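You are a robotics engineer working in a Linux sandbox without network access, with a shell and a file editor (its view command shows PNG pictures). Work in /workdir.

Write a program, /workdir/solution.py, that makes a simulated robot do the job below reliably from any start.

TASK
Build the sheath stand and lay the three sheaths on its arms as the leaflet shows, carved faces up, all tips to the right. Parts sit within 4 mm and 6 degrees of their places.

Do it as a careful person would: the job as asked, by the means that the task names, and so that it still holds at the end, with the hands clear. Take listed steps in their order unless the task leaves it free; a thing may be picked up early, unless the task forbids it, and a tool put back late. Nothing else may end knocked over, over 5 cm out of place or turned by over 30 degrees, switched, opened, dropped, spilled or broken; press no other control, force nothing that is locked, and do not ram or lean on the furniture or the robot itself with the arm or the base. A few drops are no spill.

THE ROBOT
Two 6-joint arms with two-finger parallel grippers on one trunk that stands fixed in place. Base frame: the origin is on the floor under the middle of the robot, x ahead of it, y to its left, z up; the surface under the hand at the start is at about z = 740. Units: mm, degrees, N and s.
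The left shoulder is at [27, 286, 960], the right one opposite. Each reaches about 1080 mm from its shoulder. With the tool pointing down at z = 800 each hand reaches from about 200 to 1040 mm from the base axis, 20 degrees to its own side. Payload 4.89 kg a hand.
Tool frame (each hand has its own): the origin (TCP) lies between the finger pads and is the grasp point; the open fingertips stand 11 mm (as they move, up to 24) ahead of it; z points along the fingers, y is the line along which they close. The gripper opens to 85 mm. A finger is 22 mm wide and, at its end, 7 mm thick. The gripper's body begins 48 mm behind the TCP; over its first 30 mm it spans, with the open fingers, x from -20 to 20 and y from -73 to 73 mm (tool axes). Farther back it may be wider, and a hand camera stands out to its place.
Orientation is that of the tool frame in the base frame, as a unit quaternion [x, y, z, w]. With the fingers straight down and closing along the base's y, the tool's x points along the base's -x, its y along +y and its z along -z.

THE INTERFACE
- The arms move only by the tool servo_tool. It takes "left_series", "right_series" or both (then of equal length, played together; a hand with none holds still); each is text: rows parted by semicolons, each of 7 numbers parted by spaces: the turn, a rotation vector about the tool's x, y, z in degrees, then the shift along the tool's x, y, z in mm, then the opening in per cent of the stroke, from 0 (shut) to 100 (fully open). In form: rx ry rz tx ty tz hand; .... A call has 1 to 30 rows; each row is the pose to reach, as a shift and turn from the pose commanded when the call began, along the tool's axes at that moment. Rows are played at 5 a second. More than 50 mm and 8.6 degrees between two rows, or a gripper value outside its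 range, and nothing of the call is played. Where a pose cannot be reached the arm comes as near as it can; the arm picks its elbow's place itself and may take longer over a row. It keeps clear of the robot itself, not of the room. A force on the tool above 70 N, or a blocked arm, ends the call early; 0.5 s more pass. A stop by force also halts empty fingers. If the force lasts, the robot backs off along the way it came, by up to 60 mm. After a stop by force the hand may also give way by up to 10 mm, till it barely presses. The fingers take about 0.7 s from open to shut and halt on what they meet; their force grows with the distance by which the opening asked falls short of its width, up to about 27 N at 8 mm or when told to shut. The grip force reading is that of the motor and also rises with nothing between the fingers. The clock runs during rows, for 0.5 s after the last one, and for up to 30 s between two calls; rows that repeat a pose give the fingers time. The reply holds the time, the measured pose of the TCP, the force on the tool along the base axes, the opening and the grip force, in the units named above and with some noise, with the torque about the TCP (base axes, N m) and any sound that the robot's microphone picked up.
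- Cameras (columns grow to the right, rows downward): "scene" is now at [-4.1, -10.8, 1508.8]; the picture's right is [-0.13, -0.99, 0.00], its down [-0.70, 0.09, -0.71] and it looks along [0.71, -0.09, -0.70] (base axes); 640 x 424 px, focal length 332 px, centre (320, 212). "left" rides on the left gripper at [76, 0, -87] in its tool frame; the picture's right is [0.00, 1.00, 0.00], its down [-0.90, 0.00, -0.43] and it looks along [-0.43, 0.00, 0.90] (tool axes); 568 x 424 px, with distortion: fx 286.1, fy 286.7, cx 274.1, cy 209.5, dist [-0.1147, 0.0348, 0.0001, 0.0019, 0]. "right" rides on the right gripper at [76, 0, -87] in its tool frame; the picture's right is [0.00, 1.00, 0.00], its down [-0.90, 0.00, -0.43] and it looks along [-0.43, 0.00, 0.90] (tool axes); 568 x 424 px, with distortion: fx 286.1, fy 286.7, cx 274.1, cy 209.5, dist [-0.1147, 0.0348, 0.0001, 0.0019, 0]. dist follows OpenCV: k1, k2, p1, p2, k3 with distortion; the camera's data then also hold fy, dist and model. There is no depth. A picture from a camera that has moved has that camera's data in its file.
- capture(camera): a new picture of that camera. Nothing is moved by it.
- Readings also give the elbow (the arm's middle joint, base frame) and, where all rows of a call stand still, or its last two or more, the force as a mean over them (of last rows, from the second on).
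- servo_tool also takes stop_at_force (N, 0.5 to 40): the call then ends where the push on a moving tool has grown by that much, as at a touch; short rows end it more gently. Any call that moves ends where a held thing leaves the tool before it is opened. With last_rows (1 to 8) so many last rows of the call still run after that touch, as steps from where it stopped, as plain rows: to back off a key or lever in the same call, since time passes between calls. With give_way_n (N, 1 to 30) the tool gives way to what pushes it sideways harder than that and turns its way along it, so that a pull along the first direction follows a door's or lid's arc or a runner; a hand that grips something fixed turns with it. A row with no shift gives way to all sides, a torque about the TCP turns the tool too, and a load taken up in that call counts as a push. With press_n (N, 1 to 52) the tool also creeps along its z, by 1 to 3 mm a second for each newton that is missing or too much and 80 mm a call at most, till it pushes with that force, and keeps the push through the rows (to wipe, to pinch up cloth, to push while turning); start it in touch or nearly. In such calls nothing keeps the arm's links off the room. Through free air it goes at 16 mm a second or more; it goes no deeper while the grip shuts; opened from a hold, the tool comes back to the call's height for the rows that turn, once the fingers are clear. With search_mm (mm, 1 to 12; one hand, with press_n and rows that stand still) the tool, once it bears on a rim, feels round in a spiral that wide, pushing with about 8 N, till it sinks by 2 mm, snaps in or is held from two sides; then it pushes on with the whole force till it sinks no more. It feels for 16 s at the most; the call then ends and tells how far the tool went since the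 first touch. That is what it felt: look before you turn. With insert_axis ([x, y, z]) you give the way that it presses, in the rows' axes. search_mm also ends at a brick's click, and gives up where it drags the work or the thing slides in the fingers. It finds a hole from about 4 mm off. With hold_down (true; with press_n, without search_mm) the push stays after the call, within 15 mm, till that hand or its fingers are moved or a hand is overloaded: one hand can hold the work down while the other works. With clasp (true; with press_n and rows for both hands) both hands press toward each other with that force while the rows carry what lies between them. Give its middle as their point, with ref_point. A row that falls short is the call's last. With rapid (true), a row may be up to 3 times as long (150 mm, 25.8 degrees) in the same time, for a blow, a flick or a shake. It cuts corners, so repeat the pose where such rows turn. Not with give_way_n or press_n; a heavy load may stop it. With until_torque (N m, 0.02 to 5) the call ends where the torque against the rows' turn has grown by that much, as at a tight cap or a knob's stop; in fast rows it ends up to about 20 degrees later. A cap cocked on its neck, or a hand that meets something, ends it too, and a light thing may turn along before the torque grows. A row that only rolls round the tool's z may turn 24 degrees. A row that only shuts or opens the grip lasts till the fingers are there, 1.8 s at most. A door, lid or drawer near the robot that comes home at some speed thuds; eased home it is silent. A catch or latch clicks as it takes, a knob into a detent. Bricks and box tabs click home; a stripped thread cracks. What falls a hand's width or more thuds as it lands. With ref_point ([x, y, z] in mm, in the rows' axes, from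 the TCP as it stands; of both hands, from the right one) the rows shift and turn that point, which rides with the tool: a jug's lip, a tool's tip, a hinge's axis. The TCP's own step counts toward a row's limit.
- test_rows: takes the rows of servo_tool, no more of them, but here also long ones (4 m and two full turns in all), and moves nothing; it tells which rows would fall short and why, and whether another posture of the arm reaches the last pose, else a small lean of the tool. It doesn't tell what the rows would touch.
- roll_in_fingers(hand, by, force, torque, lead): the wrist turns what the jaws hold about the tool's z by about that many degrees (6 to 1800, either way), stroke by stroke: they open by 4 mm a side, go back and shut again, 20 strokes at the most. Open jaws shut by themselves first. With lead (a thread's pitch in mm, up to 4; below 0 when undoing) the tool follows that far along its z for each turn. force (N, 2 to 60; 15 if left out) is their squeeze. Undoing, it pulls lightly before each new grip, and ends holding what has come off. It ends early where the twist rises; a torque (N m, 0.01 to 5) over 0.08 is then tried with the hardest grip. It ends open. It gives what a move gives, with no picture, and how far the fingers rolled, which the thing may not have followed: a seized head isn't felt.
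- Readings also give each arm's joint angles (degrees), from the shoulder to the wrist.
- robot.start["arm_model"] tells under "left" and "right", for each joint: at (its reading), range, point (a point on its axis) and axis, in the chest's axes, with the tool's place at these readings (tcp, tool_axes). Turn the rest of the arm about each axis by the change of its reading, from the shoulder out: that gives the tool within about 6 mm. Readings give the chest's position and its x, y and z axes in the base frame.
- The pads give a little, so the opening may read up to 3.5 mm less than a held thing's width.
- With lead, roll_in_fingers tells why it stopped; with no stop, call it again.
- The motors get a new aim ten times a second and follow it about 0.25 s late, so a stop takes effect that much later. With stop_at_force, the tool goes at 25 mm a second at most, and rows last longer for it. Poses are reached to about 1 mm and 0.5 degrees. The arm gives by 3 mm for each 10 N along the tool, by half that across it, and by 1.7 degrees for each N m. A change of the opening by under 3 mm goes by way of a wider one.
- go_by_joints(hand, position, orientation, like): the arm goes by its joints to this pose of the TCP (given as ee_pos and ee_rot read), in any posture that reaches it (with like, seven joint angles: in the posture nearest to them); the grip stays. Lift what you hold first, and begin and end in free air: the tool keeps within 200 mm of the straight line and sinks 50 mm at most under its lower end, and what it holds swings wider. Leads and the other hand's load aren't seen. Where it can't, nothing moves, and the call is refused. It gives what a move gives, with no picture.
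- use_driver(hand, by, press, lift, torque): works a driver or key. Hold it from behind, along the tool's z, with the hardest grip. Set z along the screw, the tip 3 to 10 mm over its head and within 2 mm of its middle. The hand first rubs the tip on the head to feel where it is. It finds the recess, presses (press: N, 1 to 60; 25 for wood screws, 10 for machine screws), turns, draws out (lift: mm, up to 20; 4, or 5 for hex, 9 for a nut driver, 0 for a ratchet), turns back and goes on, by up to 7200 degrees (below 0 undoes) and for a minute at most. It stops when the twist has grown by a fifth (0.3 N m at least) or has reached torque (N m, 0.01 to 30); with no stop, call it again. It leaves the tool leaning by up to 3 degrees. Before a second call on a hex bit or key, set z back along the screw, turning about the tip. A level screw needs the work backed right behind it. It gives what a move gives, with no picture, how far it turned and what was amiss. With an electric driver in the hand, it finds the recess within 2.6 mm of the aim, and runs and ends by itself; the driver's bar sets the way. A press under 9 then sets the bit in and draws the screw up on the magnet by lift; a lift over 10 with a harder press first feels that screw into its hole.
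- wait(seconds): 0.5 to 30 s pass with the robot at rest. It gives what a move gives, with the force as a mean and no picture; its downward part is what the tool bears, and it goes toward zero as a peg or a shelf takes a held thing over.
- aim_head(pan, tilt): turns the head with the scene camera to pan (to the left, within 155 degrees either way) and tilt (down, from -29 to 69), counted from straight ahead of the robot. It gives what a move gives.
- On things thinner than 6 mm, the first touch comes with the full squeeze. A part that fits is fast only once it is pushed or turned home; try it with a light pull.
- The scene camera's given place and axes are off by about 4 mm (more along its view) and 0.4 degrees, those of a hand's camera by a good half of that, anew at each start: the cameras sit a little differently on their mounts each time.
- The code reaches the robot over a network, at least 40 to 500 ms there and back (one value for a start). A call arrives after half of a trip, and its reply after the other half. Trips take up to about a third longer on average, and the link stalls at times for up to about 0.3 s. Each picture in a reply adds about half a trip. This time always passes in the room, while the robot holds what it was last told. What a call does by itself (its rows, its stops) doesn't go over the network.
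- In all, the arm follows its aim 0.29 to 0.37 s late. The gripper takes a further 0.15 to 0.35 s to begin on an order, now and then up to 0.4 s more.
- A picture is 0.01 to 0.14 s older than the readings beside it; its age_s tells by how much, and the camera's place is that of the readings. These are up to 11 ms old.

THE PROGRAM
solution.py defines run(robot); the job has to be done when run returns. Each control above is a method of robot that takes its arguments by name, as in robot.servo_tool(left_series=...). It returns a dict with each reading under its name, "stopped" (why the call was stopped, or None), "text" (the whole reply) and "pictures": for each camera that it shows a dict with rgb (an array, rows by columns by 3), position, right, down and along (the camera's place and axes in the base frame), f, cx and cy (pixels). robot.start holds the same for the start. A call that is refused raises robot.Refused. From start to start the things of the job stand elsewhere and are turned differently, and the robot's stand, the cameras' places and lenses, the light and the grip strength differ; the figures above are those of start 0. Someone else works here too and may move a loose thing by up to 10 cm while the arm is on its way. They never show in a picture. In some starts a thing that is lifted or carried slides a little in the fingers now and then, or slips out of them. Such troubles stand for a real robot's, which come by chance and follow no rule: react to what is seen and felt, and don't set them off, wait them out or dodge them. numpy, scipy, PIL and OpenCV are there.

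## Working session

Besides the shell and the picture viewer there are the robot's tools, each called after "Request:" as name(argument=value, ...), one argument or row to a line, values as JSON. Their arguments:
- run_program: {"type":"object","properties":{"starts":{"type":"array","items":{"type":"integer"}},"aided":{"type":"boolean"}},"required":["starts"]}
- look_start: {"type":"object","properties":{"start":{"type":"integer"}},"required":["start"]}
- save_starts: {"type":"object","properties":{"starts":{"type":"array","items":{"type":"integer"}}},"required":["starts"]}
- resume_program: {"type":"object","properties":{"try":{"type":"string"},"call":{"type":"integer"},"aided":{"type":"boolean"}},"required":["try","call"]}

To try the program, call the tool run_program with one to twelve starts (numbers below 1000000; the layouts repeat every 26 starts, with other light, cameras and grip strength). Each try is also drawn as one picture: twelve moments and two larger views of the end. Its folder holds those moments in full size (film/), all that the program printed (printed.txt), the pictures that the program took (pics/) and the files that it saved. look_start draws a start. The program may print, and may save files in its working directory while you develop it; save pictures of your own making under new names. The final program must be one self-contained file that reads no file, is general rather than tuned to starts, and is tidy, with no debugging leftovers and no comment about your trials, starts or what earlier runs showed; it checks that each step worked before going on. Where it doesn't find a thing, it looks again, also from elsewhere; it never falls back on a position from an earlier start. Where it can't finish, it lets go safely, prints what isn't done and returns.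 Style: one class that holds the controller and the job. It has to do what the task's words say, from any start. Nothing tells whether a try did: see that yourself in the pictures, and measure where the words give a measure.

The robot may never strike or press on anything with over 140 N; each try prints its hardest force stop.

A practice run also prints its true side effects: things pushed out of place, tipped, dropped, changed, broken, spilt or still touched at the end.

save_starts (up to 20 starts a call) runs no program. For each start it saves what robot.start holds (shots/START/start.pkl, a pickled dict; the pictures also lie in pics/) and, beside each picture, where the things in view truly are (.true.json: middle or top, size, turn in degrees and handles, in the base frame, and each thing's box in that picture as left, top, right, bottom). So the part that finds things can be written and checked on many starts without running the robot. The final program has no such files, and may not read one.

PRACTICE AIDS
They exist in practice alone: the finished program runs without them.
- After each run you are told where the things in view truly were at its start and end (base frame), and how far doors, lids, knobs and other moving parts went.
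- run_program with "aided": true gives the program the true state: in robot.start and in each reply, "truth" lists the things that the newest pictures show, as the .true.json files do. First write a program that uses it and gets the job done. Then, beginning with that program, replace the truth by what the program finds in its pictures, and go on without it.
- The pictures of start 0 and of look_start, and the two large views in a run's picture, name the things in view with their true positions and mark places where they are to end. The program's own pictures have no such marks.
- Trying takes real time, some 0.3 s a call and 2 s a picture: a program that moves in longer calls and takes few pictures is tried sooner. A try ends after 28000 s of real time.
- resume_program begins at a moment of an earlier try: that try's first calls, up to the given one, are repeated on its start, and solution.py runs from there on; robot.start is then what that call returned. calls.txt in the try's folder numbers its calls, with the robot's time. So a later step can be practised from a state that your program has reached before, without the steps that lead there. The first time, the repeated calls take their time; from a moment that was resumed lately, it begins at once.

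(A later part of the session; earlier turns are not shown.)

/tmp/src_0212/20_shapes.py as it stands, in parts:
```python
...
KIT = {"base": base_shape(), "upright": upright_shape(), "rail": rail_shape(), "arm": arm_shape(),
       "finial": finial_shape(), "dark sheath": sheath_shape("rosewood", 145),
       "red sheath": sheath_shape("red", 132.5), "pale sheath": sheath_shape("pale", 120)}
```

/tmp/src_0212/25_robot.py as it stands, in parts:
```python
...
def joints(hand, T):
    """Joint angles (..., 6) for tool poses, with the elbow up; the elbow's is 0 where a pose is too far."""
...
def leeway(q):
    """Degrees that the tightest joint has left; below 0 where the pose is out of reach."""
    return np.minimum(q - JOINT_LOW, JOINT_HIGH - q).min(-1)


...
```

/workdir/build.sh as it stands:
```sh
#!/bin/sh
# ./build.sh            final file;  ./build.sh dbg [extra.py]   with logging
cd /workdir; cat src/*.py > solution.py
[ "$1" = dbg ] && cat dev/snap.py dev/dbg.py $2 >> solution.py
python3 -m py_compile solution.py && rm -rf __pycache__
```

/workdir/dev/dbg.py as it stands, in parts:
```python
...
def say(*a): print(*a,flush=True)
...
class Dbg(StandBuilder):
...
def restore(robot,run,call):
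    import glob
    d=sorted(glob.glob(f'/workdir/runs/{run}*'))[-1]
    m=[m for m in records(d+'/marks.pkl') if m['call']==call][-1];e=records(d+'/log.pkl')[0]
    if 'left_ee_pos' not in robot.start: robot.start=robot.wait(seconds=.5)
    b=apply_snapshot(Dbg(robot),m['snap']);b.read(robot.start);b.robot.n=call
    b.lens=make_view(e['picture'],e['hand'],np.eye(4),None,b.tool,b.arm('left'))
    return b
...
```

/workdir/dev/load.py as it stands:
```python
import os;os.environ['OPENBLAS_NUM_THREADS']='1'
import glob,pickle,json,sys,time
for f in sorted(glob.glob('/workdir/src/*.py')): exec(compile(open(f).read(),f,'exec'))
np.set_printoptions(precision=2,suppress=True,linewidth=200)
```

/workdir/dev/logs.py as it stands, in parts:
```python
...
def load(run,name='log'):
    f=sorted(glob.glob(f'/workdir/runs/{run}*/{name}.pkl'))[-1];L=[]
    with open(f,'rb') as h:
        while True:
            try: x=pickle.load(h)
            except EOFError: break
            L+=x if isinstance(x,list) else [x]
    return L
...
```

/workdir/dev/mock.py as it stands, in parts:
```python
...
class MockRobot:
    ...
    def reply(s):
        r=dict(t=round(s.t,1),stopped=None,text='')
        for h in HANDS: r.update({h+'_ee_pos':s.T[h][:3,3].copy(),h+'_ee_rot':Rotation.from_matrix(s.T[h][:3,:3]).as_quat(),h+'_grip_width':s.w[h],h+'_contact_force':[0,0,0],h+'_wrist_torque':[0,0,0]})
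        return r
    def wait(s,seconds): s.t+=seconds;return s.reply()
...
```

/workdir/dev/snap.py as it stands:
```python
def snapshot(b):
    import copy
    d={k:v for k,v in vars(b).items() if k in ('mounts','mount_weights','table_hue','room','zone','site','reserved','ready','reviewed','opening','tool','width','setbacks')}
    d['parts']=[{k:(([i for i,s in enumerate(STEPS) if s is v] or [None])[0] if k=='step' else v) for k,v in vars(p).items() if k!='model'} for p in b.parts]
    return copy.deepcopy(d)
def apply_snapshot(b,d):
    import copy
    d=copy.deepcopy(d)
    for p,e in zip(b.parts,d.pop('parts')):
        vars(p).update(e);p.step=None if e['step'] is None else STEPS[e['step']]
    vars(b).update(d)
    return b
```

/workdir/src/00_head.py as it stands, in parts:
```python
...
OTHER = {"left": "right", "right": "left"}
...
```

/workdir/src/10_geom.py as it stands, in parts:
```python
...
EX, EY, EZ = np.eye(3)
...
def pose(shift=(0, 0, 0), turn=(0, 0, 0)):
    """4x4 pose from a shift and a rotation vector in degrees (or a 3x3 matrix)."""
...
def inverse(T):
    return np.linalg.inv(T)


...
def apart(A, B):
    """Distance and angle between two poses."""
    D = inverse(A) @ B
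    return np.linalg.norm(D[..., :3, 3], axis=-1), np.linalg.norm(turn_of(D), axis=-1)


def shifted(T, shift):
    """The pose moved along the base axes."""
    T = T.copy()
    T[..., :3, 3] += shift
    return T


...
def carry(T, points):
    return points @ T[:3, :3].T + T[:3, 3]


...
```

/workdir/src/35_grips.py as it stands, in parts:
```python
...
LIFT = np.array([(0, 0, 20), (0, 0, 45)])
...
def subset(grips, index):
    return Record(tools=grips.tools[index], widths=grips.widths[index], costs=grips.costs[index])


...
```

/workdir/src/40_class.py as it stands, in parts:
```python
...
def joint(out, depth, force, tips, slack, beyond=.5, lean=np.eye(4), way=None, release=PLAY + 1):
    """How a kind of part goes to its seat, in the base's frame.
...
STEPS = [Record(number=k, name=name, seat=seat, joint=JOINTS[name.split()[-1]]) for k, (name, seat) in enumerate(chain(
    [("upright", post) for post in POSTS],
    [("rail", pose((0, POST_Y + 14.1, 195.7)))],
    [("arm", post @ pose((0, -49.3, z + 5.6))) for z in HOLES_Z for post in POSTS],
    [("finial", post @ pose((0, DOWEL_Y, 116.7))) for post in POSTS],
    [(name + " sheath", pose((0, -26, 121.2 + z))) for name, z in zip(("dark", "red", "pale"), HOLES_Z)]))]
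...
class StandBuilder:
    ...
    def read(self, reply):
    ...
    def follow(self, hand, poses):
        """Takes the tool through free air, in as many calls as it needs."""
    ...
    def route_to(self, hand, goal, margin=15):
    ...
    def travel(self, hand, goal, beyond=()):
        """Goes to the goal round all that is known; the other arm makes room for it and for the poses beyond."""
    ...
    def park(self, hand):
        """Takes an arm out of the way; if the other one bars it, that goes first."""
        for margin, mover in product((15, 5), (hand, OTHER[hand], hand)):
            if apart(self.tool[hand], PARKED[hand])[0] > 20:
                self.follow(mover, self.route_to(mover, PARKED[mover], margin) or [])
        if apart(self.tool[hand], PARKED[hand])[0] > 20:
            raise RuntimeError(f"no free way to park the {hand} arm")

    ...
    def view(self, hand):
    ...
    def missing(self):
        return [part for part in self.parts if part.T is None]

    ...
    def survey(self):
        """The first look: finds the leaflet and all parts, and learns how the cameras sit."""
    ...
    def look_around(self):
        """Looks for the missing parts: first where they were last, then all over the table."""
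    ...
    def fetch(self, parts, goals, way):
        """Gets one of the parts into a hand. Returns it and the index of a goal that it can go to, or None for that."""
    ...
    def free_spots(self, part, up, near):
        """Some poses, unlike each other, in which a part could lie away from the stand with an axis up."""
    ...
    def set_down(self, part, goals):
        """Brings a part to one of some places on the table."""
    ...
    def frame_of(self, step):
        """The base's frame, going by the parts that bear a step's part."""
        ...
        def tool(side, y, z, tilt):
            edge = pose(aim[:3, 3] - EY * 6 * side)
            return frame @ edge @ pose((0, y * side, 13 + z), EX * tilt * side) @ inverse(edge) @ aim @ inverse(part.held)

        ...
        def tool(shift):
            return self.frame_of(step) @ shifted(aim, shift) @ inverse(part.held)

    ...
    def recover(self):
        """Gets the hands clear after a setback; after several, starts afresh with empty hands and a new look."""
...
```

```bash
cd /workdir; for s in 53 56 58; do echo "== $s"; grep -B7 -E '^!!!.*slipped' runs/018_start$s/printed.txt | sed -e "s/np.float64//g; s/array//g; s/ cpu[0-9]*//; s/  */ /g; s/ [0-9.]*\/[0-9.]*//g" | cut -c1-170; done; sed -n 554,566p runs/018_start58/calls.txt | cut -c1-220
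```

```text
== 53
 arm True [-0.73 1.27 -0.24] [ 2.2 -1.03 0.14]
 truth-mine [ 0.17 -0.27 0.49] tilt 2 true off seat [-0.37 1.7 -0.6 ] dyaw 0.0
MOUNT finial [-75. 16. 223.7] [633s c306 v91]
 close left finial [638s c308 v92] grip [ -0. -10.59 12.63] [ 0. 0.64 -0.77] [-1. 0. 0.]
 truth-mine [ 0.54 -0.01 0.5 ] tilt 0
 width 21.8 want 22 F [-0.8, -0.4, 0.2]
 LOST finial [652s c315 v92]
!!! [652s c315 v92] the finial slipped out of the fingers ['advance', 'mount', 'mount', 'travel', 'follow', 'servo', 'servo']
--
 FOUND [676s c327 v96] (([1018.09, 220.23, 750.54]), ([-0.98, 0.17, 0.11]))
 truth-mine [-0.09 0.77 0.46] tilt 90
MOUNT finial [-75. 16. 223.7] [676s c327 v96]
 close left finial [701s c330 v97] grip [ 6.55 -11.35 11. ] [-0.38 0.66 -0.64] [0.87 0.5 0. ]
 truth-mine [ 0.07 -0.43 0.5 ] tilt 0
 width 21.4 want 22 F [0.3, 0.5, 0.2]
 LOST finial [717s c335 v97]
!!! [717s c335 v97] the finial slipped out of the fingers ['advance', 'mount', 'mount', 'travel', 'follow', 'servo', 'servo']
== 56
 arm True [-0.31 1.45 -0.88] [ 1.3 -0.17 0.17]
 truth-mine [ 0.06 -0.2 0.72] tilt 2 true off seat [ 0. 1.3 -0.6] dyaw 0.0
MOUNT finial [-75. 16. 223.7] [724s c337 v93]
 close right finial [730s c339 v94] grip [-6.74 -3.89 13.48] [ 0.43 0.25 -0.87] [-0.5 0.87 0. ]
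 truth-mine [-0.88 1.1 0.5 ] tilt 0
 width 21.5 want 22 F [0.0, 2.0, 0.3]
 LOST finial [746s c346 v94]
!!! [746s c346 v94] the finial slipped out of the fingers ['advance', 'mount', 'mount', 'travel', 'follow', 'servo', 'servo']
== 58
 finial True [-0.5 -0.14 0.62] [-0.48 1.1 0.7 ]
 truth-mine [-0.02 0.52 -0.32] tilt 0 true off seat [-0.74 -0.68 0.3 ] dyaw 221.0
MOUNT finial [ 75. 16. 223.7] [1209s c553 v149]
 close left finial [1221s c556 v150] grip [ 6.55 11.35 11. ] [-0.38 -0.66 -0.64] [-0.87 0.5 0. ]
 truth-mine [-0.64 0.61 0.5 ] tilt 0
 width 21.3 want 22 F [0.3, 0.3, 0.6]
 LOST finial [1238s c564 v150]
!!! [1238s c564 v150] the finial slipped out of the fingers ['advance', 'mount', 'mount', 'travel', 'follow', 'servo', 'servo']
554 1215.4 s servo_tool
555 1221.1 s servo_tool
556 1221.2 s capture
557 1224.2 s servo_tool
558 1225.4 s servo_tool
559 1226.6 s servo_tool
560 1227.8 s servo_tool
561 1230.0 s servo_tool
562 1231.6 s servo_tool
563 1233.5 s servo_tool
564 1237.9 s servo_tool
565 1239.5 s servo_tool
566 1244.2 s servo_tool
```

```bash
cd /workdir; cat > dev/slips.py <<'EOF'
import sys,glob,re
import numpy as np
tot={}
for d in sorted(sum([glob.glob(f'/workdir/runs/{r}_*') for r in sys.argv[1:]],[])):
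    out=[];name=None
    for l in open(d+'/printed.txt'):
        m=re.match(r'  close (\w+) ([a-z ]+) \[(\d+)s',l)
        if m: name=m[2].split()[-1];t0=int(m[3]);out.append(name[0]);first=True;tot.setdefault(name,[0,0,0])[0]+=1
        m=re.match(r' +hold True (\S+) moved \[(.*?)\] \[(.*?)\]',l)
        if m:
            v=np.array(m[2].split(),float);w=np.array(m[3].split(),float)
            if np.linalg.norm(v)>3.5 or np.linalg.norm(w[:2] if name=='finial' else w)>5: out.append(f'<{np.linalg.norm(v):.0f}mm{np.linalg.norm(w):.0f}d>');tot[name][1]+=1
        m=re.match(r'!!! \[(\d+)s.*slipped.*\[(.*?)\]',l)
        if m: out.append(f'!SLIP{int(m[1])-t0}{"L" if "pick" in m[2] else "T"}!');tot[name][2]+=1
        if l.startswith('DROP'): out.append('x')
    print(d.split('/')[-1],''.join(out))
print(tot)
EOF
python3 dev/slips.py 015 016 017 018
```

```text
015_start2 abuuurraaaaaafffssssss
016_start0 abuuurraaaaaaffffsssssss
016_start22 buuurrrraaaaaaffssssss
016_start6 asbabuuurraaaaaaffss
016_start9 aaafbuuuraaaaaaffsssss!SLIP10L!sss
017_start27 abuuurraaaaaafffssssss
017_start29 f<2mm8d>buuurraaaaaaaffssssss
017_start31 uuuuuuuuuuuu<5mm1d>uuuuuuuuuuuuuuu!SLIP9L!uuuuuuuuuuuuuuuuuuuuuuuuuuuuuuuuuuuuuuu
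017_start33 buuuraaaaaaff<6mm8d>ssssss
017_start34 a<13mm9d>a<4mm3d>bu!SLIP13T!uuuraaaaaa!SLIP8L!affsss<4mm1d>sss
017_start36 abuuuraaaaaaffssssss
017_start37 buuuraaaaaaff!SLIP15T!
017_start38 
017_start42 aa<5mm3d>aa<18mm26d>f<20mm24d>buuur<1mm5d>a<11mm1d>aaaa<4mm2d>affs<5mm2d>sssss
017_start46 a!SLIP13T!buuu<4mm3d>raaaaaa<15mm5d>a<6mm1d>a<19mm2d>a<3mm6d>aaaa<3mm6d>aa<2mm7d>a<13mm6d>a<13mm1d>aa<11mm8d>aaaa<2mm5d>a<4mm1d>a
017_start47 asbuuuraaaaaaffssssss
017_start51 f<4mm0d>uuuraaaaaaffssssss
018_start52 a<24mm4d>buuurxrx
018_start53 abuuurraaaaaxa<22mm1d>af!SLIP14T!f!SLIP16T!
018_start54 ux
018_start55 buuur<4mm0d>aaaaaa<5mm5d>a<3mm5d>aafx
018_start56 fxu<9mm0d>uurraaaaaxaaaaf!SLIP16T!fx
018_start57 uxuuuxuuxuurraaxaxaaaaaaaaaffssssss
018_start58 a<4mm3d>sbxbabxbuu<6mm2d>urraaaxaaxaxaaaaaaaff!SLIP17T!
018_start59 bux
{'arm': [182, 22, 2], 'base': [23, 0, 0], 'upright': [137, 4, 2], 'rail': [34, 2, 0], 'finial': [46, 4, 5], 'sheath': [86, 2, 1]}
```

```bash
cd /workdir; sed -n 306,316p runs/018_start53/calls.txt | tr '\n' ';'; echo; sed -n 328,336p runs/018_start53/calls.txt | tr '\n' ';'; echo;  sed -n 338,347p runs/018_start56/calls.txt | tr '\n' ';'; echo; grep -h -E "LOOK FOR finial|LOST finial" runs/018_start53/printed.txt | cut -c1-80|head; ls runs/018_start53; python3 - <<'EOF'
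exec(open('/workdir/dev/logs.py').read())
for m in load('018_start53','marks'):
    if 300<m['call']<340: print(m['call'],m['v'])
EOF
```

```text
306 633.0 s capture;307 637.5 s servo_tool;308 637.7 s capture;309 640.8 s servo_tool;310 641.9 s servo_tool;311 644.0 s servo_tool;312 645.6 s servo_tool;313 647.3 s servo_tool;314 650.3 s servo_tool;315 652.5 s servo_tool;316 653.9 s servo_tool;
328 695.6 s servo_tool;329 701.2 s servo_tool;330 701.4 s capture;331 704.0 s servo_tool;332 706.1 s servo_tool;333 707.5 s servo_tool;334 709.3 s servo_tool;335 716.8 s servo_tool;336 718.4 s servo_tool;
338 729.6 s servo_tool;339 729.8 s capture;340 733.4 s servo_tool;341 734.6 s servo_tool;342 736.8 s servo_tool;343 738.2 s servo_tool;344 740.1 s servo_tool;345 743.8 s servo_tool;346 746.5 s servo_tool;347 747.5 s servo_tool;
   LOST finial [652s c315 v92 cpu149] 0.73/1.0 0.73/1.0 0.73/1.0 0.73/1.0 0.73/1
   LOOK FOR finial [972.06 180.75 976.33] [659s c318 v92 cpu149]
   LOST finial [717s c335 v97 cpu164] 0.62/1.0 0.62/1.0 0.62/1.0 0.62/1.0 0.62/1
calls.txt
film
film.png
log.pkl
marks.pkl
pics
printed.txt
solution.py
306 91
318 92
327 96
```

```bash
cd /workdir; cat > dev/x1.py <<'EOF'
def run(robot):
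    b=restore(robot,'018_start53',306);step=STEPS[9];way=step.joint.way@b.base.T[:3,:3].T
    goals=b.frame_of(step)@step.seat@KIT['finial'].twins
    part,index=b.fetch([p for p in b.parts if p.name=='finial'],goals,way);h=part.hand
    def look(tag):
        b.view(h);t=[t for t in b.truth if 'finial' in t['name']];t=min(t,key=lambda t:np.linalg.norm(t['centre']-b.tool[h][:3,3]))
        say(tag,b.reply['t'],'w',b.width[h],'gf',b.reply[h+'_gripper_force'],'in tool',carry(inverse(b.tool[h]),np.array(t['centre'],float)),'tilt',t['tilt'],'at',t['centre'],'tool z',b.tool[h][:3,2],'y',b.tool[h][:3,1])
    look('lifted')
    for k in range(2): b.read(b.robot.wait(seconds=6));look('still')
    goal=shifted(goals[index],way[-1])@inverse(part.held)
    b.park(OTHER[h]);poses=b.route_to(h,goal)
    try:
        for k in range(0,len(poses),2): b.follow(h,poses[k:k+2]);look('moved')
    except RuntimeError as e: say(e,b.reply['text'])
EOF
./build.sh dbg dev/x1.py
```

```text
(no output)
```

Request:
resume_program(
  try="018_start53",
  call=306,
  aided=true,
)

```text
start 53: the program ran to its end; ended at 676 s after 23 calls; force stops 0; side effects: st post0 is still touched; st finial0 is still touched; picture: runs/019_start53/film.png
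truly, at the start (base frame, mm): stand base middle [988.0, -81.0, 754.0], turned -71.0 degrees; stand upright middle [824.0, 121.0, 750.0], turned 103.0 degrees; brass finial middle [961.0, 274.0, 755.0], turned 60.0 degrees; stand arm middle [789.0, 17.0, 751.0], turned 145.0 degrees; stand arm middle [795.0, -56.0, 751.0], turned -96.0 degrees; stand arm middle [707.0, -64.0, 751.0], turned 6.0 degrees; stand upright middle [845.0, 205.0, 750.0], turned 82.0 degrees; brass finial middle [1093.0, 303.0, 755.0], turned -48.0 degrees; stand arm middle [794.0, -205.0, 751.0], turned -77.0 degrees; stand arm middle [789.0, -130.0, 751.0], turned -151.0 degrees; stand arm middle [749.0, -257.0, 751.0], turned -99.0 degrees; stand rail middle [859.0, 356.0, 753.0], turned -59.0 degrees; dark finished sheath middle [949.0, -505.0, 750.0], turned -170.0 degrees; red finished sheath middle [845.0, -325.0, 750.0], turned -174.0 degrees; pale finished sheath middle [861.0, -406.0, 750.0], turned 176.0 degrees
truly, at the end (base frame, mm): stand base middle [925.0, -103.0, 754.0], turned -80.0 degrees; stand upright middle [931.0, -21.0, 881.0], turned -78.0 degrees; brass finial middle [924.0, -23.0, 1005.0], turned 66.0 degrees; stand arm middle [788.0, 17.0, 751.0], turned 145.0 degrees; stand arm middle [710.0, -177.0, 751.0], turned 180.0 degrees; stand arm middle [848.0, -192.0, 768.0], turned -82.0 degrees; stand upright middle [967.0, -176.0, 861.0], turned -80.0 degrees; brass finial middle [1093.0, 303.0, 755.0], turned -48.0 degrees; stand arm middle [876.0, -26.0, 842.0], turned -76.0 degrees; stand arm middle [789.0, -131.0, 751.0], turned -151.0 degrees; stand arm middle [810.0, -101.0, 751.0], turned 176.0 degrees; stand rail middle [967.0, -105.0, 960.0],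 turned -79.0 degrees; dark finished sheath middle [949.0, -505.0, 750.0], turned -170.0 degrees; red finished sheath middle [845.0, -325.0, 750.0], turned -174.0 degrees; pale finished sheath middle [861.0, -406.0, 750.0], turned 176.0 degrees; stand leaflet middle [1236.0, -213.0, 873.0], turned -98.0 degrees
  close left finial [640s c308 v1 cpu4] grip [ -0.   -10.59  12.63] [ 0.    0.64 -0.77] [-1.  0.  0.] 0.70/1.0 0.70/1.0 0.70/1.0 0.70/1.0 0.70/1.0 0.70/1.0
        truth-mine [0.76 0.09 0.5 ] tilt 0
     width 21.7 want 22 F [-0.2, 0.2, -0.2]
lifted 650.8 w 21.7 gf 19.5 in tool [-0.44 -0.4  15.16] tilt 0 at [959.0, 274.0, 800.0] tool z [ 0.64  0.06 -0.76] y [-0.1  1.   0. ]
still 657.8 w 21.7 gf 19.8 in tool [-0.44 -0.4  15.16] tilt 0 at [959.0, 274.0, 800.0] tool z [ 0.64  0.06 -0.76] y [-0.1  1.   0. ]
still 665.0 w 21.7 gf 20.3 in tool [-0.44 -0.4  15.16] tilt 0 at [959.0, 274.0, 800.0] tool z [ 0.64  0.06 -0.76] y [-0.1  1.   0. ]
moved 669.5 w 21.7 gf 19.7 in tool [ 0.01 -0.57 15.12] tilt 0 at [962.0, 223.0, 857.0] tool z [ 0.64  0.08 -0.77] y [-0.12  0.99  0.  ]
moved 671.2 w 21.7 gf 20.2 in tool [ 0.07  0.12 14.55] tilt 0 at [958.0, 176.0, 919.0] tool z [ 0.64  0.08 -0.77] y [-0.13  0.99  0.  ]
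moved 672.6 w 21.7 gf 20.1 in tool [ 0.13 -0.03 14.07] tilt 0 at [940.0, 128.0, 981.0] tool z [ 0.63  0.1  -0.77] y [-0.15  0.99  0.  ]
moved 674.1 w 21.7 gf 19.6 in tool [ 0.12 -0.67 13.93] tilt 0 at [939.0, 53.0, 994.0] tool z [ 0.64  0.11 -0.76] y [-0.18  0.98 -0.  ]
moved 675.6 w 21.7 gf 20.0 in tool [-0.49 -0.59 14.55] tilt 0 at [924.0, -23.0, 1005.0] tool z [ 0.63  0.12 -0.76] y [-0.19  0.98  0.  ]
```

```bash
cd /workdir; cat > dev/x1.py <<'EOF'
_say=say
def say(*a): pass
def run(robot):
    b=Dbg(robot);b.survey();b.site=b.base.T;rng=np.random.default_rng(1)
    for n in range(9):
        try:
            if b.missing(): b.look_around()
            part=min([p for p in b.parts if p.name=='finial'],key=lambda p:p.T[0,3])
            spots=b.free_spots(part,EZ,np.array([850,250,750]))
            part,index=b.fetch([part],spots,LIFT);h=part.hand;t0=b.reply['t'];out=[]
            def look():
                b.view(h);t=[t for t in b.truth if 'finial' in t['name']];t=min(t,key=lambda t:np.linalg.norm(t['centre']-b.tool[h][:3,3]))
                out.append(f"{carry(inverse(b.tool[h]),np.array(t['centre'],float))[[0,2]].round()}/{t['tilt']}")
            look();R=b.tool[h].copy()
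            for at in ((800,0,1050),(900,250,900),(760,100,1020)):
                R[:3,3]=at;b.travel(h,R);look()
            _say(n,h,'tilt',round(np.degrees(np.arccos(-R[2,2]))),'w',b.width[h],'gf',b.reply[h+'_gripper_force'],*out)
            b.set_down(part,spots)
        except RuntimeError as e:
            _say(n,'!!',e,round(b.reply['t']-t0,1),out,b.reply['text'][:260].replace('\n',' '));b.recover()
EOF
./build.sh dbg dev/x1.py
```

```text
(no output)
```

Request:
run_program(
  starts=[53,27,56,36],
  aided=true,
)

```text
start 53: the program ran to its end; ended at 119 s after 59 calls; force stops 0; side effects: st finial0 is still touched; picture: runs/020_start53/film.png
truly, at the start (base frame, mm): stand base middle [988.0, -81.0, 754.0], turned -71.0 degrees; stand upright middle [824.0, 121.0, 750.0], turned 103.0 degrees; brass finial middle [961.0, 274.0, 755.0], turned 60.0 degrees; stand arm middle [789.0, 17.0, 751.0], turned 145.0 degrees; stand arm middle [795.0, -56.0, 751.0], turned -96.0 degrees; stand arm middle [707.0, -64.0, 751.0], turned 6.0 degrees; stand upright middle [845.0, 205.0, 750.0], turned 82.0 degrees; brass finial middle [1093.0, 303.0, 755.0], turned -48.0 degrees; stand arm middle [794.0, -205.0, 751.0], turned -77.0 degrees; stand arm middle [789.0, -130.0, 751.0], turned -151.0 degrees; stand arm middle [749.0, -257.0, 751.0], turned -99.0 degrees; stand rail middle [859.0, 356.0, 753.0], turned -59.0 degrees; dark finished sheath middle [949.0, -505.0, 750.0], turned -170.0 degrees; red finished sheath middle [845.0, -325.0, 750.0], turned -174.0 degrees; pale finished sheath middle [861.0, -406.0, 750.0], turned 176.0 degrees
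truly, at the end (base frame, mm): stand base middle [988.0, -81.0, 754.0], turned -71.0 degrees; stand upright middle [824.0, 121.0, 750.0], turned 103.0 degrees; brass finial middle [812.0, 300.0, 800.0], turned 50.0 degrees; stand arm middle [789.0, 17.0, 751.0], turned 145.0 degrees; stand arm middle [795.0, -56.0, 751.0], turned -96.0 degrees; stand arm middle [707.0, -64.0, 751.0], turned 6.0 degrees; stand upright middle [845.0, 205.0, 750.0], turned 82.0 degrees; brass finial middle [1093.0, 303.0, 755.0], turned -48.0 degrees; stand arm middle [794.0, -205.0, 751.0], turned -77.0 degrees; stand arm middle [789.0, -130.0, 751.0], turned -151.0 degrees; stand arm middle [749.0, -257.0, 751.0], turned -99.0 degrees; stand rail middle [859.0, 356.0, 753.0], turned -59.0 degrees; dark finished sheath middle [949.0, -505.0, 750.0], turned -170.0 degrees; red finished sheath middle [845.0, -325.0, 750.0], turned -174.0 degrees; pale finished sheath middle [861.0, -406.0, 750.0], turned 176.0 degrees
 the left arm 2.9 ['[-1. 12.]/0'] t: 105.9 left_ee_pos: [811.1, 300.0, 811.9] left_ee_rot: [-0.024, 1.0, -0.001, 0.0] left_contact_force: [0.4, 0.4, -0.8] left_wrist_torque: [0.0, -0.01, 0.0] left_grip_width: 21.6 left_gripper_force: 19.6 left_joint angles: [-1.1, 46.8, 0.0, 73.4, 120.2, 89.9,
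2 !! no free way for the left arm 0.0 ['[-1. 12.]/0'] t: 106.8 left_ee_pos: [811.1, 300.2, 812.1] left_ee_rot: [-0.024, 1.0, -0.001, 0.0] left_contact_force: [-0.4, -0.8, -0.5] left_mean force: [0.23, -0.22, -0.62] left_wrist_torque: [-0.03, 0.01, 0.01] left_grip_width: 21.6 left_gripper_force: 19.3 left_joint an
3 !! no free way for the left arm 0.0 ['[-1. 12.]/0'] t: 108.7 left_ee_pos: [811.1, 300.2, 812.1] left_ee_rot: [-0.024, 1.0, -0.001, 0.0] left_contact_force: [0.4, -0.2, -0.8] left_mean force: [0.2, 0.15, -0.72] left_wrist_torque: [0.02, -0.01, 0.0] left_grip_width: 21.6 left_gripper_force: 19.9 left_joint angles
4 !! no free way for the left arm 0.0 ['[-1. 12.]/0'] t: 110.4 left_ee_pos: [811.1, 300.2, 812.1] left_ee_rot: [-0.024, 1.0, -0.001, 0.0] left_contact_force: [0.3, -0.4, -1.0] left_mean force: [0.19, 0.04, -0.7] left_wrist_torque: [-0.01, 0.0, 0.01] left_grip_width: 21.6 left_gripper_force: 20.2 left_joint angles
5 !! no free way for the left arm 0.0 ['[-1. 12.]/0'] t: 112.2 left_ee_pos: [811.1, 300.2, 812.1] left_ee_rot: [-0.024, 1.0, -0.001, 0.0] left_contact_force: [-0.5, 0.5, -1.0] left_mean force: [-0.11, 0.23, -0.74] left_wrist_torque: [0.0, 0.02, 0.01] left_grip_width: 21.6 left_gripper_force: 19.5 left_joint angle
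6 !! no free way for the left arm 0.0 ['[-1. 12.]/0'] t: 114.0 left_ee_pos: [811.1, 300.2, 812.1] left_ee_rot: [-0.024, 1.0, -0.001, 0.0] left_contact_force: [-0.5, 0.2, -0.5] left_mean force: [-0.03, -0.09, -0.51] left_wrist_torque: [-0.03, -0.02, 0.0] left_grip_width: 21.6 left_gripper_force: 19.7 left_joint an
7 !! no free way for the left arm 0.0 ['[-1. 12.]/0'] t: 115.7 left_ee_pos: [811.1, 300.2, 812.1] left_ee_rot: [-0.024, 1.0, -0.001, 0.0] left_contact_force: [-0.3, 0.5, -0.5] left_mean force: [-0.05, 0.07, -0.57] left_wrist_torque: [-0.01, -0.02, -0.01] left_grip_width: 21.6 left_gripper_force: 19.3 left_joint a
8 !! no free way for the left arm 0.0 ['[-1. 12.]/0'] t: 117.5 left_ee_pos: [811.1, 300.2, 812.1] left_ee_rot: [-0.024, 1.0, -0.001, 0.0] left_contact_force: [-0.4, 0.4, -0.6] left_mean force: [-0.01, -0.09, -0.68] left_wrist_torque: [0.01, -0.02, 0.0] left_grip_width: 21.6 left_gripper_force: 20.3 left_joint ang

start 27: the program ran to its end; ended at 300 s after 170 calls; force stops 0; side effects: st finial0 is still touched; picture: runs/020_start27/film.png
truly, at the start (base frame, mm): stand base middle [988.0, -81.0, 754.0], turned -71.0 degrees; stand upright middle [824.0, 121.0, 750.0], turned 103.0 degrees; brass finial middle [961.0, 274.0, 755.0], turned 60.0 degrees; stand arm middle [789.0, 17.0, 751.0], turned 145.0 degrees; stand arm middle [795.0, -56.0, 751.0], turned -96.0 degrees; stand arm middle [707.0, -64.0, 751.0], turned 6.0 degrees; stand upright middle [845.0, 205.0, 750.0], turned 82.0 degrees; brass finial middle [1093.0, 303.0, 755.0], turned -48.0 degrees; stand arm middle [794.0, -205.0, 751.0], turned -77.0 degrees; stand arm middle [789.0, -130.0, 751.0], turned -151.0 degrees; stand arm middle [749.0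, -257.0, 751.0], turned -99.0 degrees; stand rail middle [859.0, 356.0, 753.0], turned -59.0 degrees; dark finished sheath middle [949.0, -505.0, 750.0], turned -170.0 degrees; red finished sheath middle [845.0, -325.0, 750.0], turned -174.0 degrees; pale finished sheath middle [861.0, -406.0, 750.0], turned 176.0 degrees
truly, at the end (base frame, mm): stand base middle [988.0, -81.0, 754.0], turned -71.0 degrees; stand upright middle [824.0, 121.0, 750.0], turned 103.0 degrees; brass finial middle [810.0, 298.0, 798.0], turned 71.0 degrees; stand arm middle [789.0, 17.0, 751.0], turned 145.0 degrees; stand arm middle [795.0, -56.0, 751.0], turned -96.0 degrees; stand arm middle [707.0, -64.0, 751.0], turned 6.0 degrees; stand upright middle [845.0, 205.0, 750.0], turned 82.0 degrees; brass finial middle [1093.0, 303.0, 755.0], turned -48.0 degrees; stand arm middle [794.0, -205.0, 751.0], turned -77.0 degrees; stand arm middle [789.0, -130.0, 751.0], turned -151.0 degrees; stand arm middle [749.0, -257.0, 751.0], turned -99.0 degrees; stand rail middle [859.0, 356.0, 753.0], turned -59.0 degrees; dark finished sheath middle [949.0, -505.0, 750.0], turned -170.0 degrees; red finished sheath middle [845.0, -325.0, 750.0], turned -174.0 degrees; pale finished sheath middle [861.0, -406.0, 750.0], turned 176.0 degrees
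0 left tilt 10 w 21.9 gf 32.9 [ 1. 13.]/0 [ 0. 13.]/0 [ 0. 13.]/0 [-0. 13.]/0
1 left tilt 10 w 21.3 gf 32.5 [ 1. 13.]/0 [ 1. 14.]/0 [ 1. 13.]/0 [ 1. 13.]/0
2 left tilt 10 w 21.9 gf 32.7 [ 0. 13.]/0 [-0. 14.]/0 [ 1. 13.]/0 [ 0. 13.]/0
3 left tilt 10 w 21.6 gf 32.9 [ 1. 14.]/0 [ 1. 14.]/0 [ 0. 13.]/0 [ 0. 13.]/0
4 left tilt 10 w 21.6 gf 32.8 [ 0. 13.]/0 [ 0. 13.]/0 [ 1. 13.]/0 [ 1. 13.]/0
5 left tilt 10 w 21.3 gf 32.7 [ 0. 12.]/0 [-0. 13.]/0 [ 0. 12.]/0 [-0. 13.]/1
6 left tilt 10 w 21.1 gf 32.9 [-1. 14.]/0 [-0. 14.]/0 [-1. 14.]/0 [-1. 15.]/0
7 !! no free way for the left arm 2.9 ['[ 0. 12.]/0'] t: 298.0 left_ee_pos: [809.6, 298.4, 809.3] left_ee_rot: [0.066, 0.998, -0.001, -0.003] left_contact_force: [0.0, 0.1, -0.7] left_wrist_torque: [0.03, 0.03, -0.05] left_grip_width: 21.2 left_gripper_force: 32.8 left_joint angles: [-1.0, 46.9, 0.0, 73.5, 120.2,
8 !! no free way for the left arm 0.0 ['[-0. 11.]/0'] t: 298.9 left_ee_pos: [809.6, 298.4, 809.4] left_ee_rot: [0.066, 0.998, -0.001, -0.002] left_contact_force: [-0.2, -0.5, -0.9] left_mean force: [0.13, -0.11, -0.6] left_wrist_torque: [0.0, 0.01, -0.02] left_grip_width: 21.2 left_gripper_force: 32.8 left_joint

start 56: the program ran to its end; ended at 104 s after 59 calls; force stops 0; side effects: st finial1 is still touched; picture: runs/020_start56/film.png
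truly, at the start (base frame, mm): stand base middle [905.0, -100.0, 754.0], turned -90.0 degrees; stand upright middle [793.0, 119.0, 750.0], turned 92.0 degrees; brass finial middle [1032.0, 182.0, 755.0], turned -61.0 degrees; stand arm middle [712.0, 35.0, 751.0], turned 120.0 degrees; stand arm middle [706.0, -30.0, 751.0], turned -109.0 degrees; stand arm middle [795.0, -91.0, 751.0], turned 5.0 degrees; stand upright middle [810.0, 209.0, 750.0], turned 81.0 degrees; brass finial middle [1012.0, -93.0, 755.0], turned 66.0 degrees; stand arm middle [702.0, -90.0, 751.0], turned 101.0 degrees; stand arm middle [741.0, -177.0, 751.0], turned -66.0 degrees; stand arm middle [764.0, -245.0, 751.0], turned -120.0 degrees; stand rail middle [757.0, 320.0, 753.0], turned -178.0 degrees; dark finished sheath middle [943.0, -572.0, 750.0], turned -150.0 degrees; red finished sheath middle [813.0, -335.0, 750.0], turned 179.0 degrees; pale finished sheath middle [930.0, -410.0, 750.0], turned 178.0 degrees
truly, at the end (base frame, mm): stand base middle [905.0, -100.0, 754.0], turned -90.0 degrees; stand upright middle [793.0, 119.0, 750.0], turned 92.0 degrees; brass finial middle [1032.0, 182.0, 755.0], turned -61.0 degrees; stand arm middle [712.0, 35.0, 751.0], turned 120.0 degrees; stand arm middle [706.0, -30.0, 751.0], turned -109.0 degrees; stand arm middle [795.0, -91.0, 751.0], turned 5.0 degrees; stand upright middle [810.0, 209.0, 750.0], turned 81.0 degrees; brass finial middle [805.0, 6.0, 1037.0], turned 65.0 degrees; stand arm middle [702.0, -90.0, 751.0], turned 101.0 degrees; stand arm middle [741.0, -177.0, 751.0], turned -66.0 degrees; stand arm middle [764.0, -245.0, 751.0], turned -120.0 degrees; stand rail middle [757.0, 320.0, 753.0], turned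 -178.0 degrees; dark finished sheath middle [943.0, -572.0, 750.0], turned -150.0 degrees; red finished sheath middle [813.0, -335.0, 750.0], turned 179.0 degrees; pale finished sheath middle [930.0, -410.0, 750.0], turned 178.0 degrees; stand leaflet middle [1179.0, -91.0, 873.0], turned -87.0 degrees
.042] left_contact_force: [-0.9, 0.3, -0.3] left_wrist_torque: [-0.02, 0.01, 0.01] left_grip_width: 85.3 left_gripper_force: 0.0 left_joint angles: [-11.7, -3.0, 0.0, 103.3, 105.0, 8
2 !! no free way for the right arm 2.1 ['[ 1. 16.]/0', '[ 0. 16.]/0'] t: 82.2 left_ee_pos: [560.6, 382.7, 1081.3] left_ee_rot: [0.002, 0.999, 0.0, 0.042] left_contact_force: [0.4, -0.5, 0.3] left_wrist_torque: [0.02, 0.02, -0.01] left_grip_width: 85.3 left_gripper_force: 0.2 left_joint angles: [-11.7, -3.0, 0.0, 103.3, 105.0, 89
3 !! no free way for the right arm 2.0 ['[ 1. 16.]/0', '[ 1. 16.]/0'] t: 85.6 left_ee_pos: [560.6, 382.7, 1081.4] left_ee_rot: [0.002, 0.999, 0.0, 0.042] left_contact_force: [0.7, 0.4, 0.0] left_wrist_torque: [-0.03, 0.0, 0.02] left_grip_width: 85.3 left_gripper_force: 0.1 left_joint angles: [-11.7, -3.0, 0.0, 103.3, 105.0, 89.0
4 !! no free way for the right arm 2.0 ['[ 1. 16.]/0', '[ 1. 16.]/0'] t: 89.0 left_ee_pos: [560.6, 382.7, 1081.3] left_ee_rot: [0.002, 0.999, 0.0, 0.042] left_contact_force: [-0.1, 0.1, -0.6] left_wrist_torque: [0.04, -0.02, 0.01] left_grip_width: 85.3 left_gripper_force: 0.0 left_joint angles: [-11.7, -3.0, 0.0, 103.3, 105.0, 8
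5 !! no free way for the right arm 1.9 ['[ 1. 16.]/0', '[ 1. 16.]/0'] t: 92.3 left_ee_pos: [560.6, 382.7, 1081.4] left_ee_rot: [0.002, 0.999, 0.0, 0.042] left_contact_force: [0.0, -0.1, -0.2] left_wrist_torque: [0.0, 0.0, 0.0] left_grip_width: 85.3 left_gripper_force: 0.0 left_joint angles: [-11.7, -3.0, 0.0, 103.3, 105.0, 89.0,
6 !! no free way for the right arm 2.1 ['[ 1. 16.]/0', '[ 1. 16.]/0'] t: 95.7 left_ee_pos: [560.6, 382.7, 1081.3] left_ee_rot: [0.002, 0.999, 0.0, 0.042] left_contact_force: [0.4, 0.1, -0.3] left_wrist_torque: [-0.01, 0.01, 0.0] left_grip_width: 85.3 left_gripper_force: 0.1 left_joint angles: [-11.7, -3.0, 0.0, 103.3, 105.0, 89.
7 !! no free way for the right arm 2.1 ['[ 1. 16.]/0', '[ 1. 16.]/0'] t: 99.1 left_ee_pos: [560.6, 382.7, 1081.4] left_ee_rot: [0.002, 0.999, 0.0, 0.042] left_contact_force: [0.3, 0.9, 0.0] left_wrist_torque: [-0.04, 0.01, -0.03] left_grip_width: 85.3 left_gripper_force: 0.2 left_joint angles: [-11.7, -3.0, 0.0, 103.3, 105.0, 89
8 !! no free way for the right arm 2.1 ['[ 1. 16.]/0', '[ 1. 16.]/0'] t: 102.5 left_ee_pos: [560.6, 382.7, 1081.3] left_ee_rot: [0.002, 0.999, 0.0, 0.042] left_contact_force: [0.0, -0.2, 0.6] left_wrist_torque: [0.0, 0.03, -0.04] left_grip_width: 85.3 left_gripper_force: 0.1 left_joint angles: [-11.7, -3.0, 0.0, 103.3, 105.0, 89

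start 36: the program ran to its end; ended at 88 s after 42 calls; force stops 0; side effects: st finial0 is still touched; picture: runs/020_start36/film.png
truly, at the start (base frame, mm): stand base middle [911.0, 94.0, 754.0], turned 55.0 degrees; stand upright middle [762.0, 328.0, 750.0], turned 99.0 degrees; brass finial middle [630.0, 537.0, 755.0], turned -168.0 degrees; stand arm middle [708.0, 225.0, 751.0], turned -108.0 degrees; stand arm middle [648.0, 171.0, 751.0], turned -77.0 degrees; stand arm middle [670.0, 121.0, 751.0], turned -94.0 degrees; stand upright middle [743.0, 415.0, 750.0], turned 85.0 degrees; stand arm middle [665.0, 75.0, 751.0], turned 80.0 degrees; stand arm middle [695.0, 33.0, 751.0], turned -85.0 degrees; stand arm middle [692.0, -27.0, 751.0], turned -108.0 degrees; stand rail middle [845.0, 271.0, 753.0], turned 179.0 degrees; dark finished sheath middle [812.0, -390.0, 750.0], turned -152.0 degrees; red finished sheath middle [754.0, -124.0, 750.0], turned -170.0 degrees; pale finished sheath middle [745.0, -237.0, 750.0], turned -5.0 degrees
truly, at the end (base frame, mm): stand base middle [911.0, 94.0, 754.0], turned 55.0 degrees; stand upright middle [762.0, 328.0, 750.0], turned 99.0 degrees; brass finial middle [630.0, 537.0, 800.0], turned -167.0 degrees; stand arm middle [708.0, 225.0, 751.0], turned -108.0 degrees; stand arm middle [648.0, 171.0, 751.0], turned -77.0 degrees; stand arm middle [670.0, 121.0, 751.0], turned -94.0 degrees; stand upright middle [743.0, 415.0, 750.0], turned 85.0 degrees; brass finial middle [842.0, 536.0, 755.0], turned 120.0 degrees; stand arm middle [665.0, 75.0, 751.0], turned 80.0 degrees; stand arm middle [695.0, 33.0, 751.0], turned -85.0 degrees; stand arm middle [692.0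, -27.0, 751.0], turned -108.0 degrees; stand rail middle [845.0, 271.0, 753.0], turned 179.0 degrees; dark finished sheath middle [812.0, -390.0, 750.0], turned -152.0 degrees; red finished sheath middle [754.0, -124.0, 750.0], turned -170.0 degrees; pale finished sheath middle [745.0, -237.0, 750.0], turned -5.0 degrees
 the left arm 0.0 ['[ 0. 12.]/0'] t: 72.2 left_ee_pos: [632.2, 536.7, 811.3] left_ee_rot: [-0.03, 0.996, -0.002, -0.084] left_contact_force: [-0.3, 0.3, -1.0] left_mean force: [-0.15, 0.03, -0.62] left_wrist_torque: [0.02, -0.01, -0.02] left_grip_width: 21.3 left_gripper_force: 41.8 left_joint
2 !! no free way for the left arm 0.0 ['[ 0. 12.]/0'] t: 74.0 left_ee_pos: [632.2, 536.7, 811.3] left_ee_rot: [-0.03, 0.996, -0.002, -0.084] left_contact_force: [-0.1, -0.1, -1.1] left_mean force: [-0.02, 0.25, -0.99] left_wrist_torque: [-0.04, -0.01, -0.02] left_grip_width: 21.3 left_gripper_force: 41.7 left_joi
3 !! no free way for the left arm 0.0 ['[ 0. 12.]/0'] t: 75.8 left_ee_pos: [632.2, 536.7, 811.3] left_ee_rot: [-0.03, 0.996, -0.002, -0.084] left_contact_force: [-0.8, -0.7, -0.9] left_mean force: [-0.1, -0.25, -0.53] left_wrist_torque: [0.03, 0.02, 0.04] left_grip_width: 21.3 left_gripper_force: 41.7 left_joint 
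4 !! no free way for the left arm 0.0 ['[ 0. 12.]/0'] t: 77.9 left_ee_pos: [632.2, 536.7, 811.3] left_ee_rot: [-0.03, 0.996, -0.002, -0.084] left_contact_force: [0.3, -0.1, -0.7] left_mean force: [-0.05, -0.1, -0.6] left_wrist_torque: [-0.02, -0.04, -0.03] left_grip_width: 21.3 left_gripper_force: 41.7 left_joint
5 !! no free way for the left arm 0.0 ['[ 0. 12.]/0'] t: 79.9 left_ee_pos: [632.2, 536.7, 811.3] left_ee_rot: [-0.03, 0.996, -0.002, -0.084] left_contact_force: [-0.7, 0.2, -0.7] left_mean force: [0.24, 0.01, -0.85] left_wrist_torque: [-0.05, -0.01, 0.04] left_grip_width: 21.3 left_gripper_force: 42.1 left_joint 
6 !! no free way for the left arm 0.0 ['[ 0. 12.]/0'] t: 81.8 left_ee_pos: [632.2, 536.7, 811.3] left_ee_rot: [-0.03, 0.996, -0.002, -0.084] left_contact_force: [-0.1, 0.0, -0.5] left_mean force: [-0.43, 0.0, -0.59] left_wrist_torque: [0.02, -0.03, 0.03] left_grip_width: 21.3 left_gripper_force: 41.7 left_joint a
7 !! no free way for the left arm 0.0 ['[ 0. 12.]/0'] t: 83.7 left_ee_pos: [632.2, 536.7, 811.3] left_ee_rot: [-0.03, 0.996, -0.002, -0.084] left_contact_force: [-0.5, -0.4, -0.9] left_mean force: [-0.09, 0.04, -0.72] left_wrist_torque: [0.02, 0.0, -0.02] left_grip_width: 21.3 left_gripper_force: 41.5 left_joint 
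8 !! no free way for the left arm 0.0 ['[ 0. 12.]/0'] t: 85.6 left_ee_pos: [632.2, 536.7, 811.3] left_ee_rot: [-0.03, 0.996, -0.002, -0.084] left_contact_force: [-0.4, 0.5, -1.5] left_mean force: [-0.26, -0.14, -0.85] left_wrist_torque: [0.01, 0.03, 0.01] left_grip_width: 21.3 left_gripper_force: 41.9 left_joint
```

```bash
cd /workdir; python3 - <<'EOF'
import glob,re,numpy as np
for d in sorted(glob.glob('runs/01[5-8]_*')):
    out=[]
    for l in open(d+'/printed.txt'):
        m=re.match(r'  close (\w+) finial .*?grip \[(.*?)\] \[(.*?)\]',l)
        if m: out.append(f"{m[1][0]}{np.degrees(np.arccos(-float(m[3].split()[2]))):.0f}")
        if re.match(r'!!!.*finial slipped',l): out.append('SLIP')
    if out: print(d[5:],*out,end=' | ')
EOF
cat > dev/x1.py <<'EOF'
_say=say
def say(*a): pass
_gfa=grips_from_above
def grips_from_above(name,T):
    g=_gfa(name,T);return subset(g,(T@g.tools)[:,2,2]>-.8) if name=='finial' else g
def run(robot):
    b=Dbg(robot);b.survey();b.site=b.base.T;rng=np.random.default_rng(1)
    for n in range(8):
        try:
            if b.missing(): b.look_around()
            part=min([p for p in b.parts if p.name=='finial'],key=lambda p:p.T[0,3])
            spots=b.free_spots(part,EZ,np.array([850,250,750]))
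            part,index=b.fetch([part],spots,LIFT);h=part.hand;t0=b.reply['t'];out=[]
            def look():
                b.view(h);t=[t for t in b.truth if 'finial' in t['name']];t=min(t,key=lambda t:np.linalg.norm(t['centre']-b.tool[h][:3,3]))
                out.append(f"{carry(inverse(b.tool[h]),np.array(t['centre'],float))[[0,2]].round()}/{t['tilt']}")
            R=b.tool[h].copy();k=0
            while len(out)<3 and k<60:
                k+=1;G=pose(rng.uniform((720,-50,850),(950,400,1030)),pose(turn=EZ*rng.uniform(-60,60))[:3,:3]@R[:3,:3])
                if apart(G,b.tool[h])[0]>200 and leeway(joints(h,G))>5:
                    way=b.route_to(h,G)
                    if way: b.follow(h,way+[G]);look()
            _say(n,h,'tilt',round(np.degrees(np.arccos(-R[2,2]))),'gf',b.reply[h+'_gripper_force'],*out)
            b.set_down(part,spots)
        except RuntimeError as e:
            _say(n,'!!',e,round(b.reply['t']-t0,1),out,b.reply['stopped']);b.recover()
EOF
./build.sh dbg dev/x1.py
```

```text
015_start2 l30 l30 l40 | 016_start0 r30 r30 r40 r30 | 016_start22 l30 l40 | 016_start6 l30 l40 | 016_start9 l11 l20 l30 | 017_start27 l40 l50 r30 | 017_start29 l11 l30 l40 | 017_start33 l30 l30 | 017_start34 l30 l40 | 017_start36 l20 l30 | 017_start37 l20 l30 SLIP | 017_start42 r0 l20 r20 | 017_start47 l30 l40 | 017_start51 l30 l20 l40 | 018_start53 l40 SLIP l50 SLIP | 018_start55 l30 | 018_start56 r30 r30 SLIP l90 | 018_start57 l30 l30 | 018_start58 l30 l50 SLIP | 
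```

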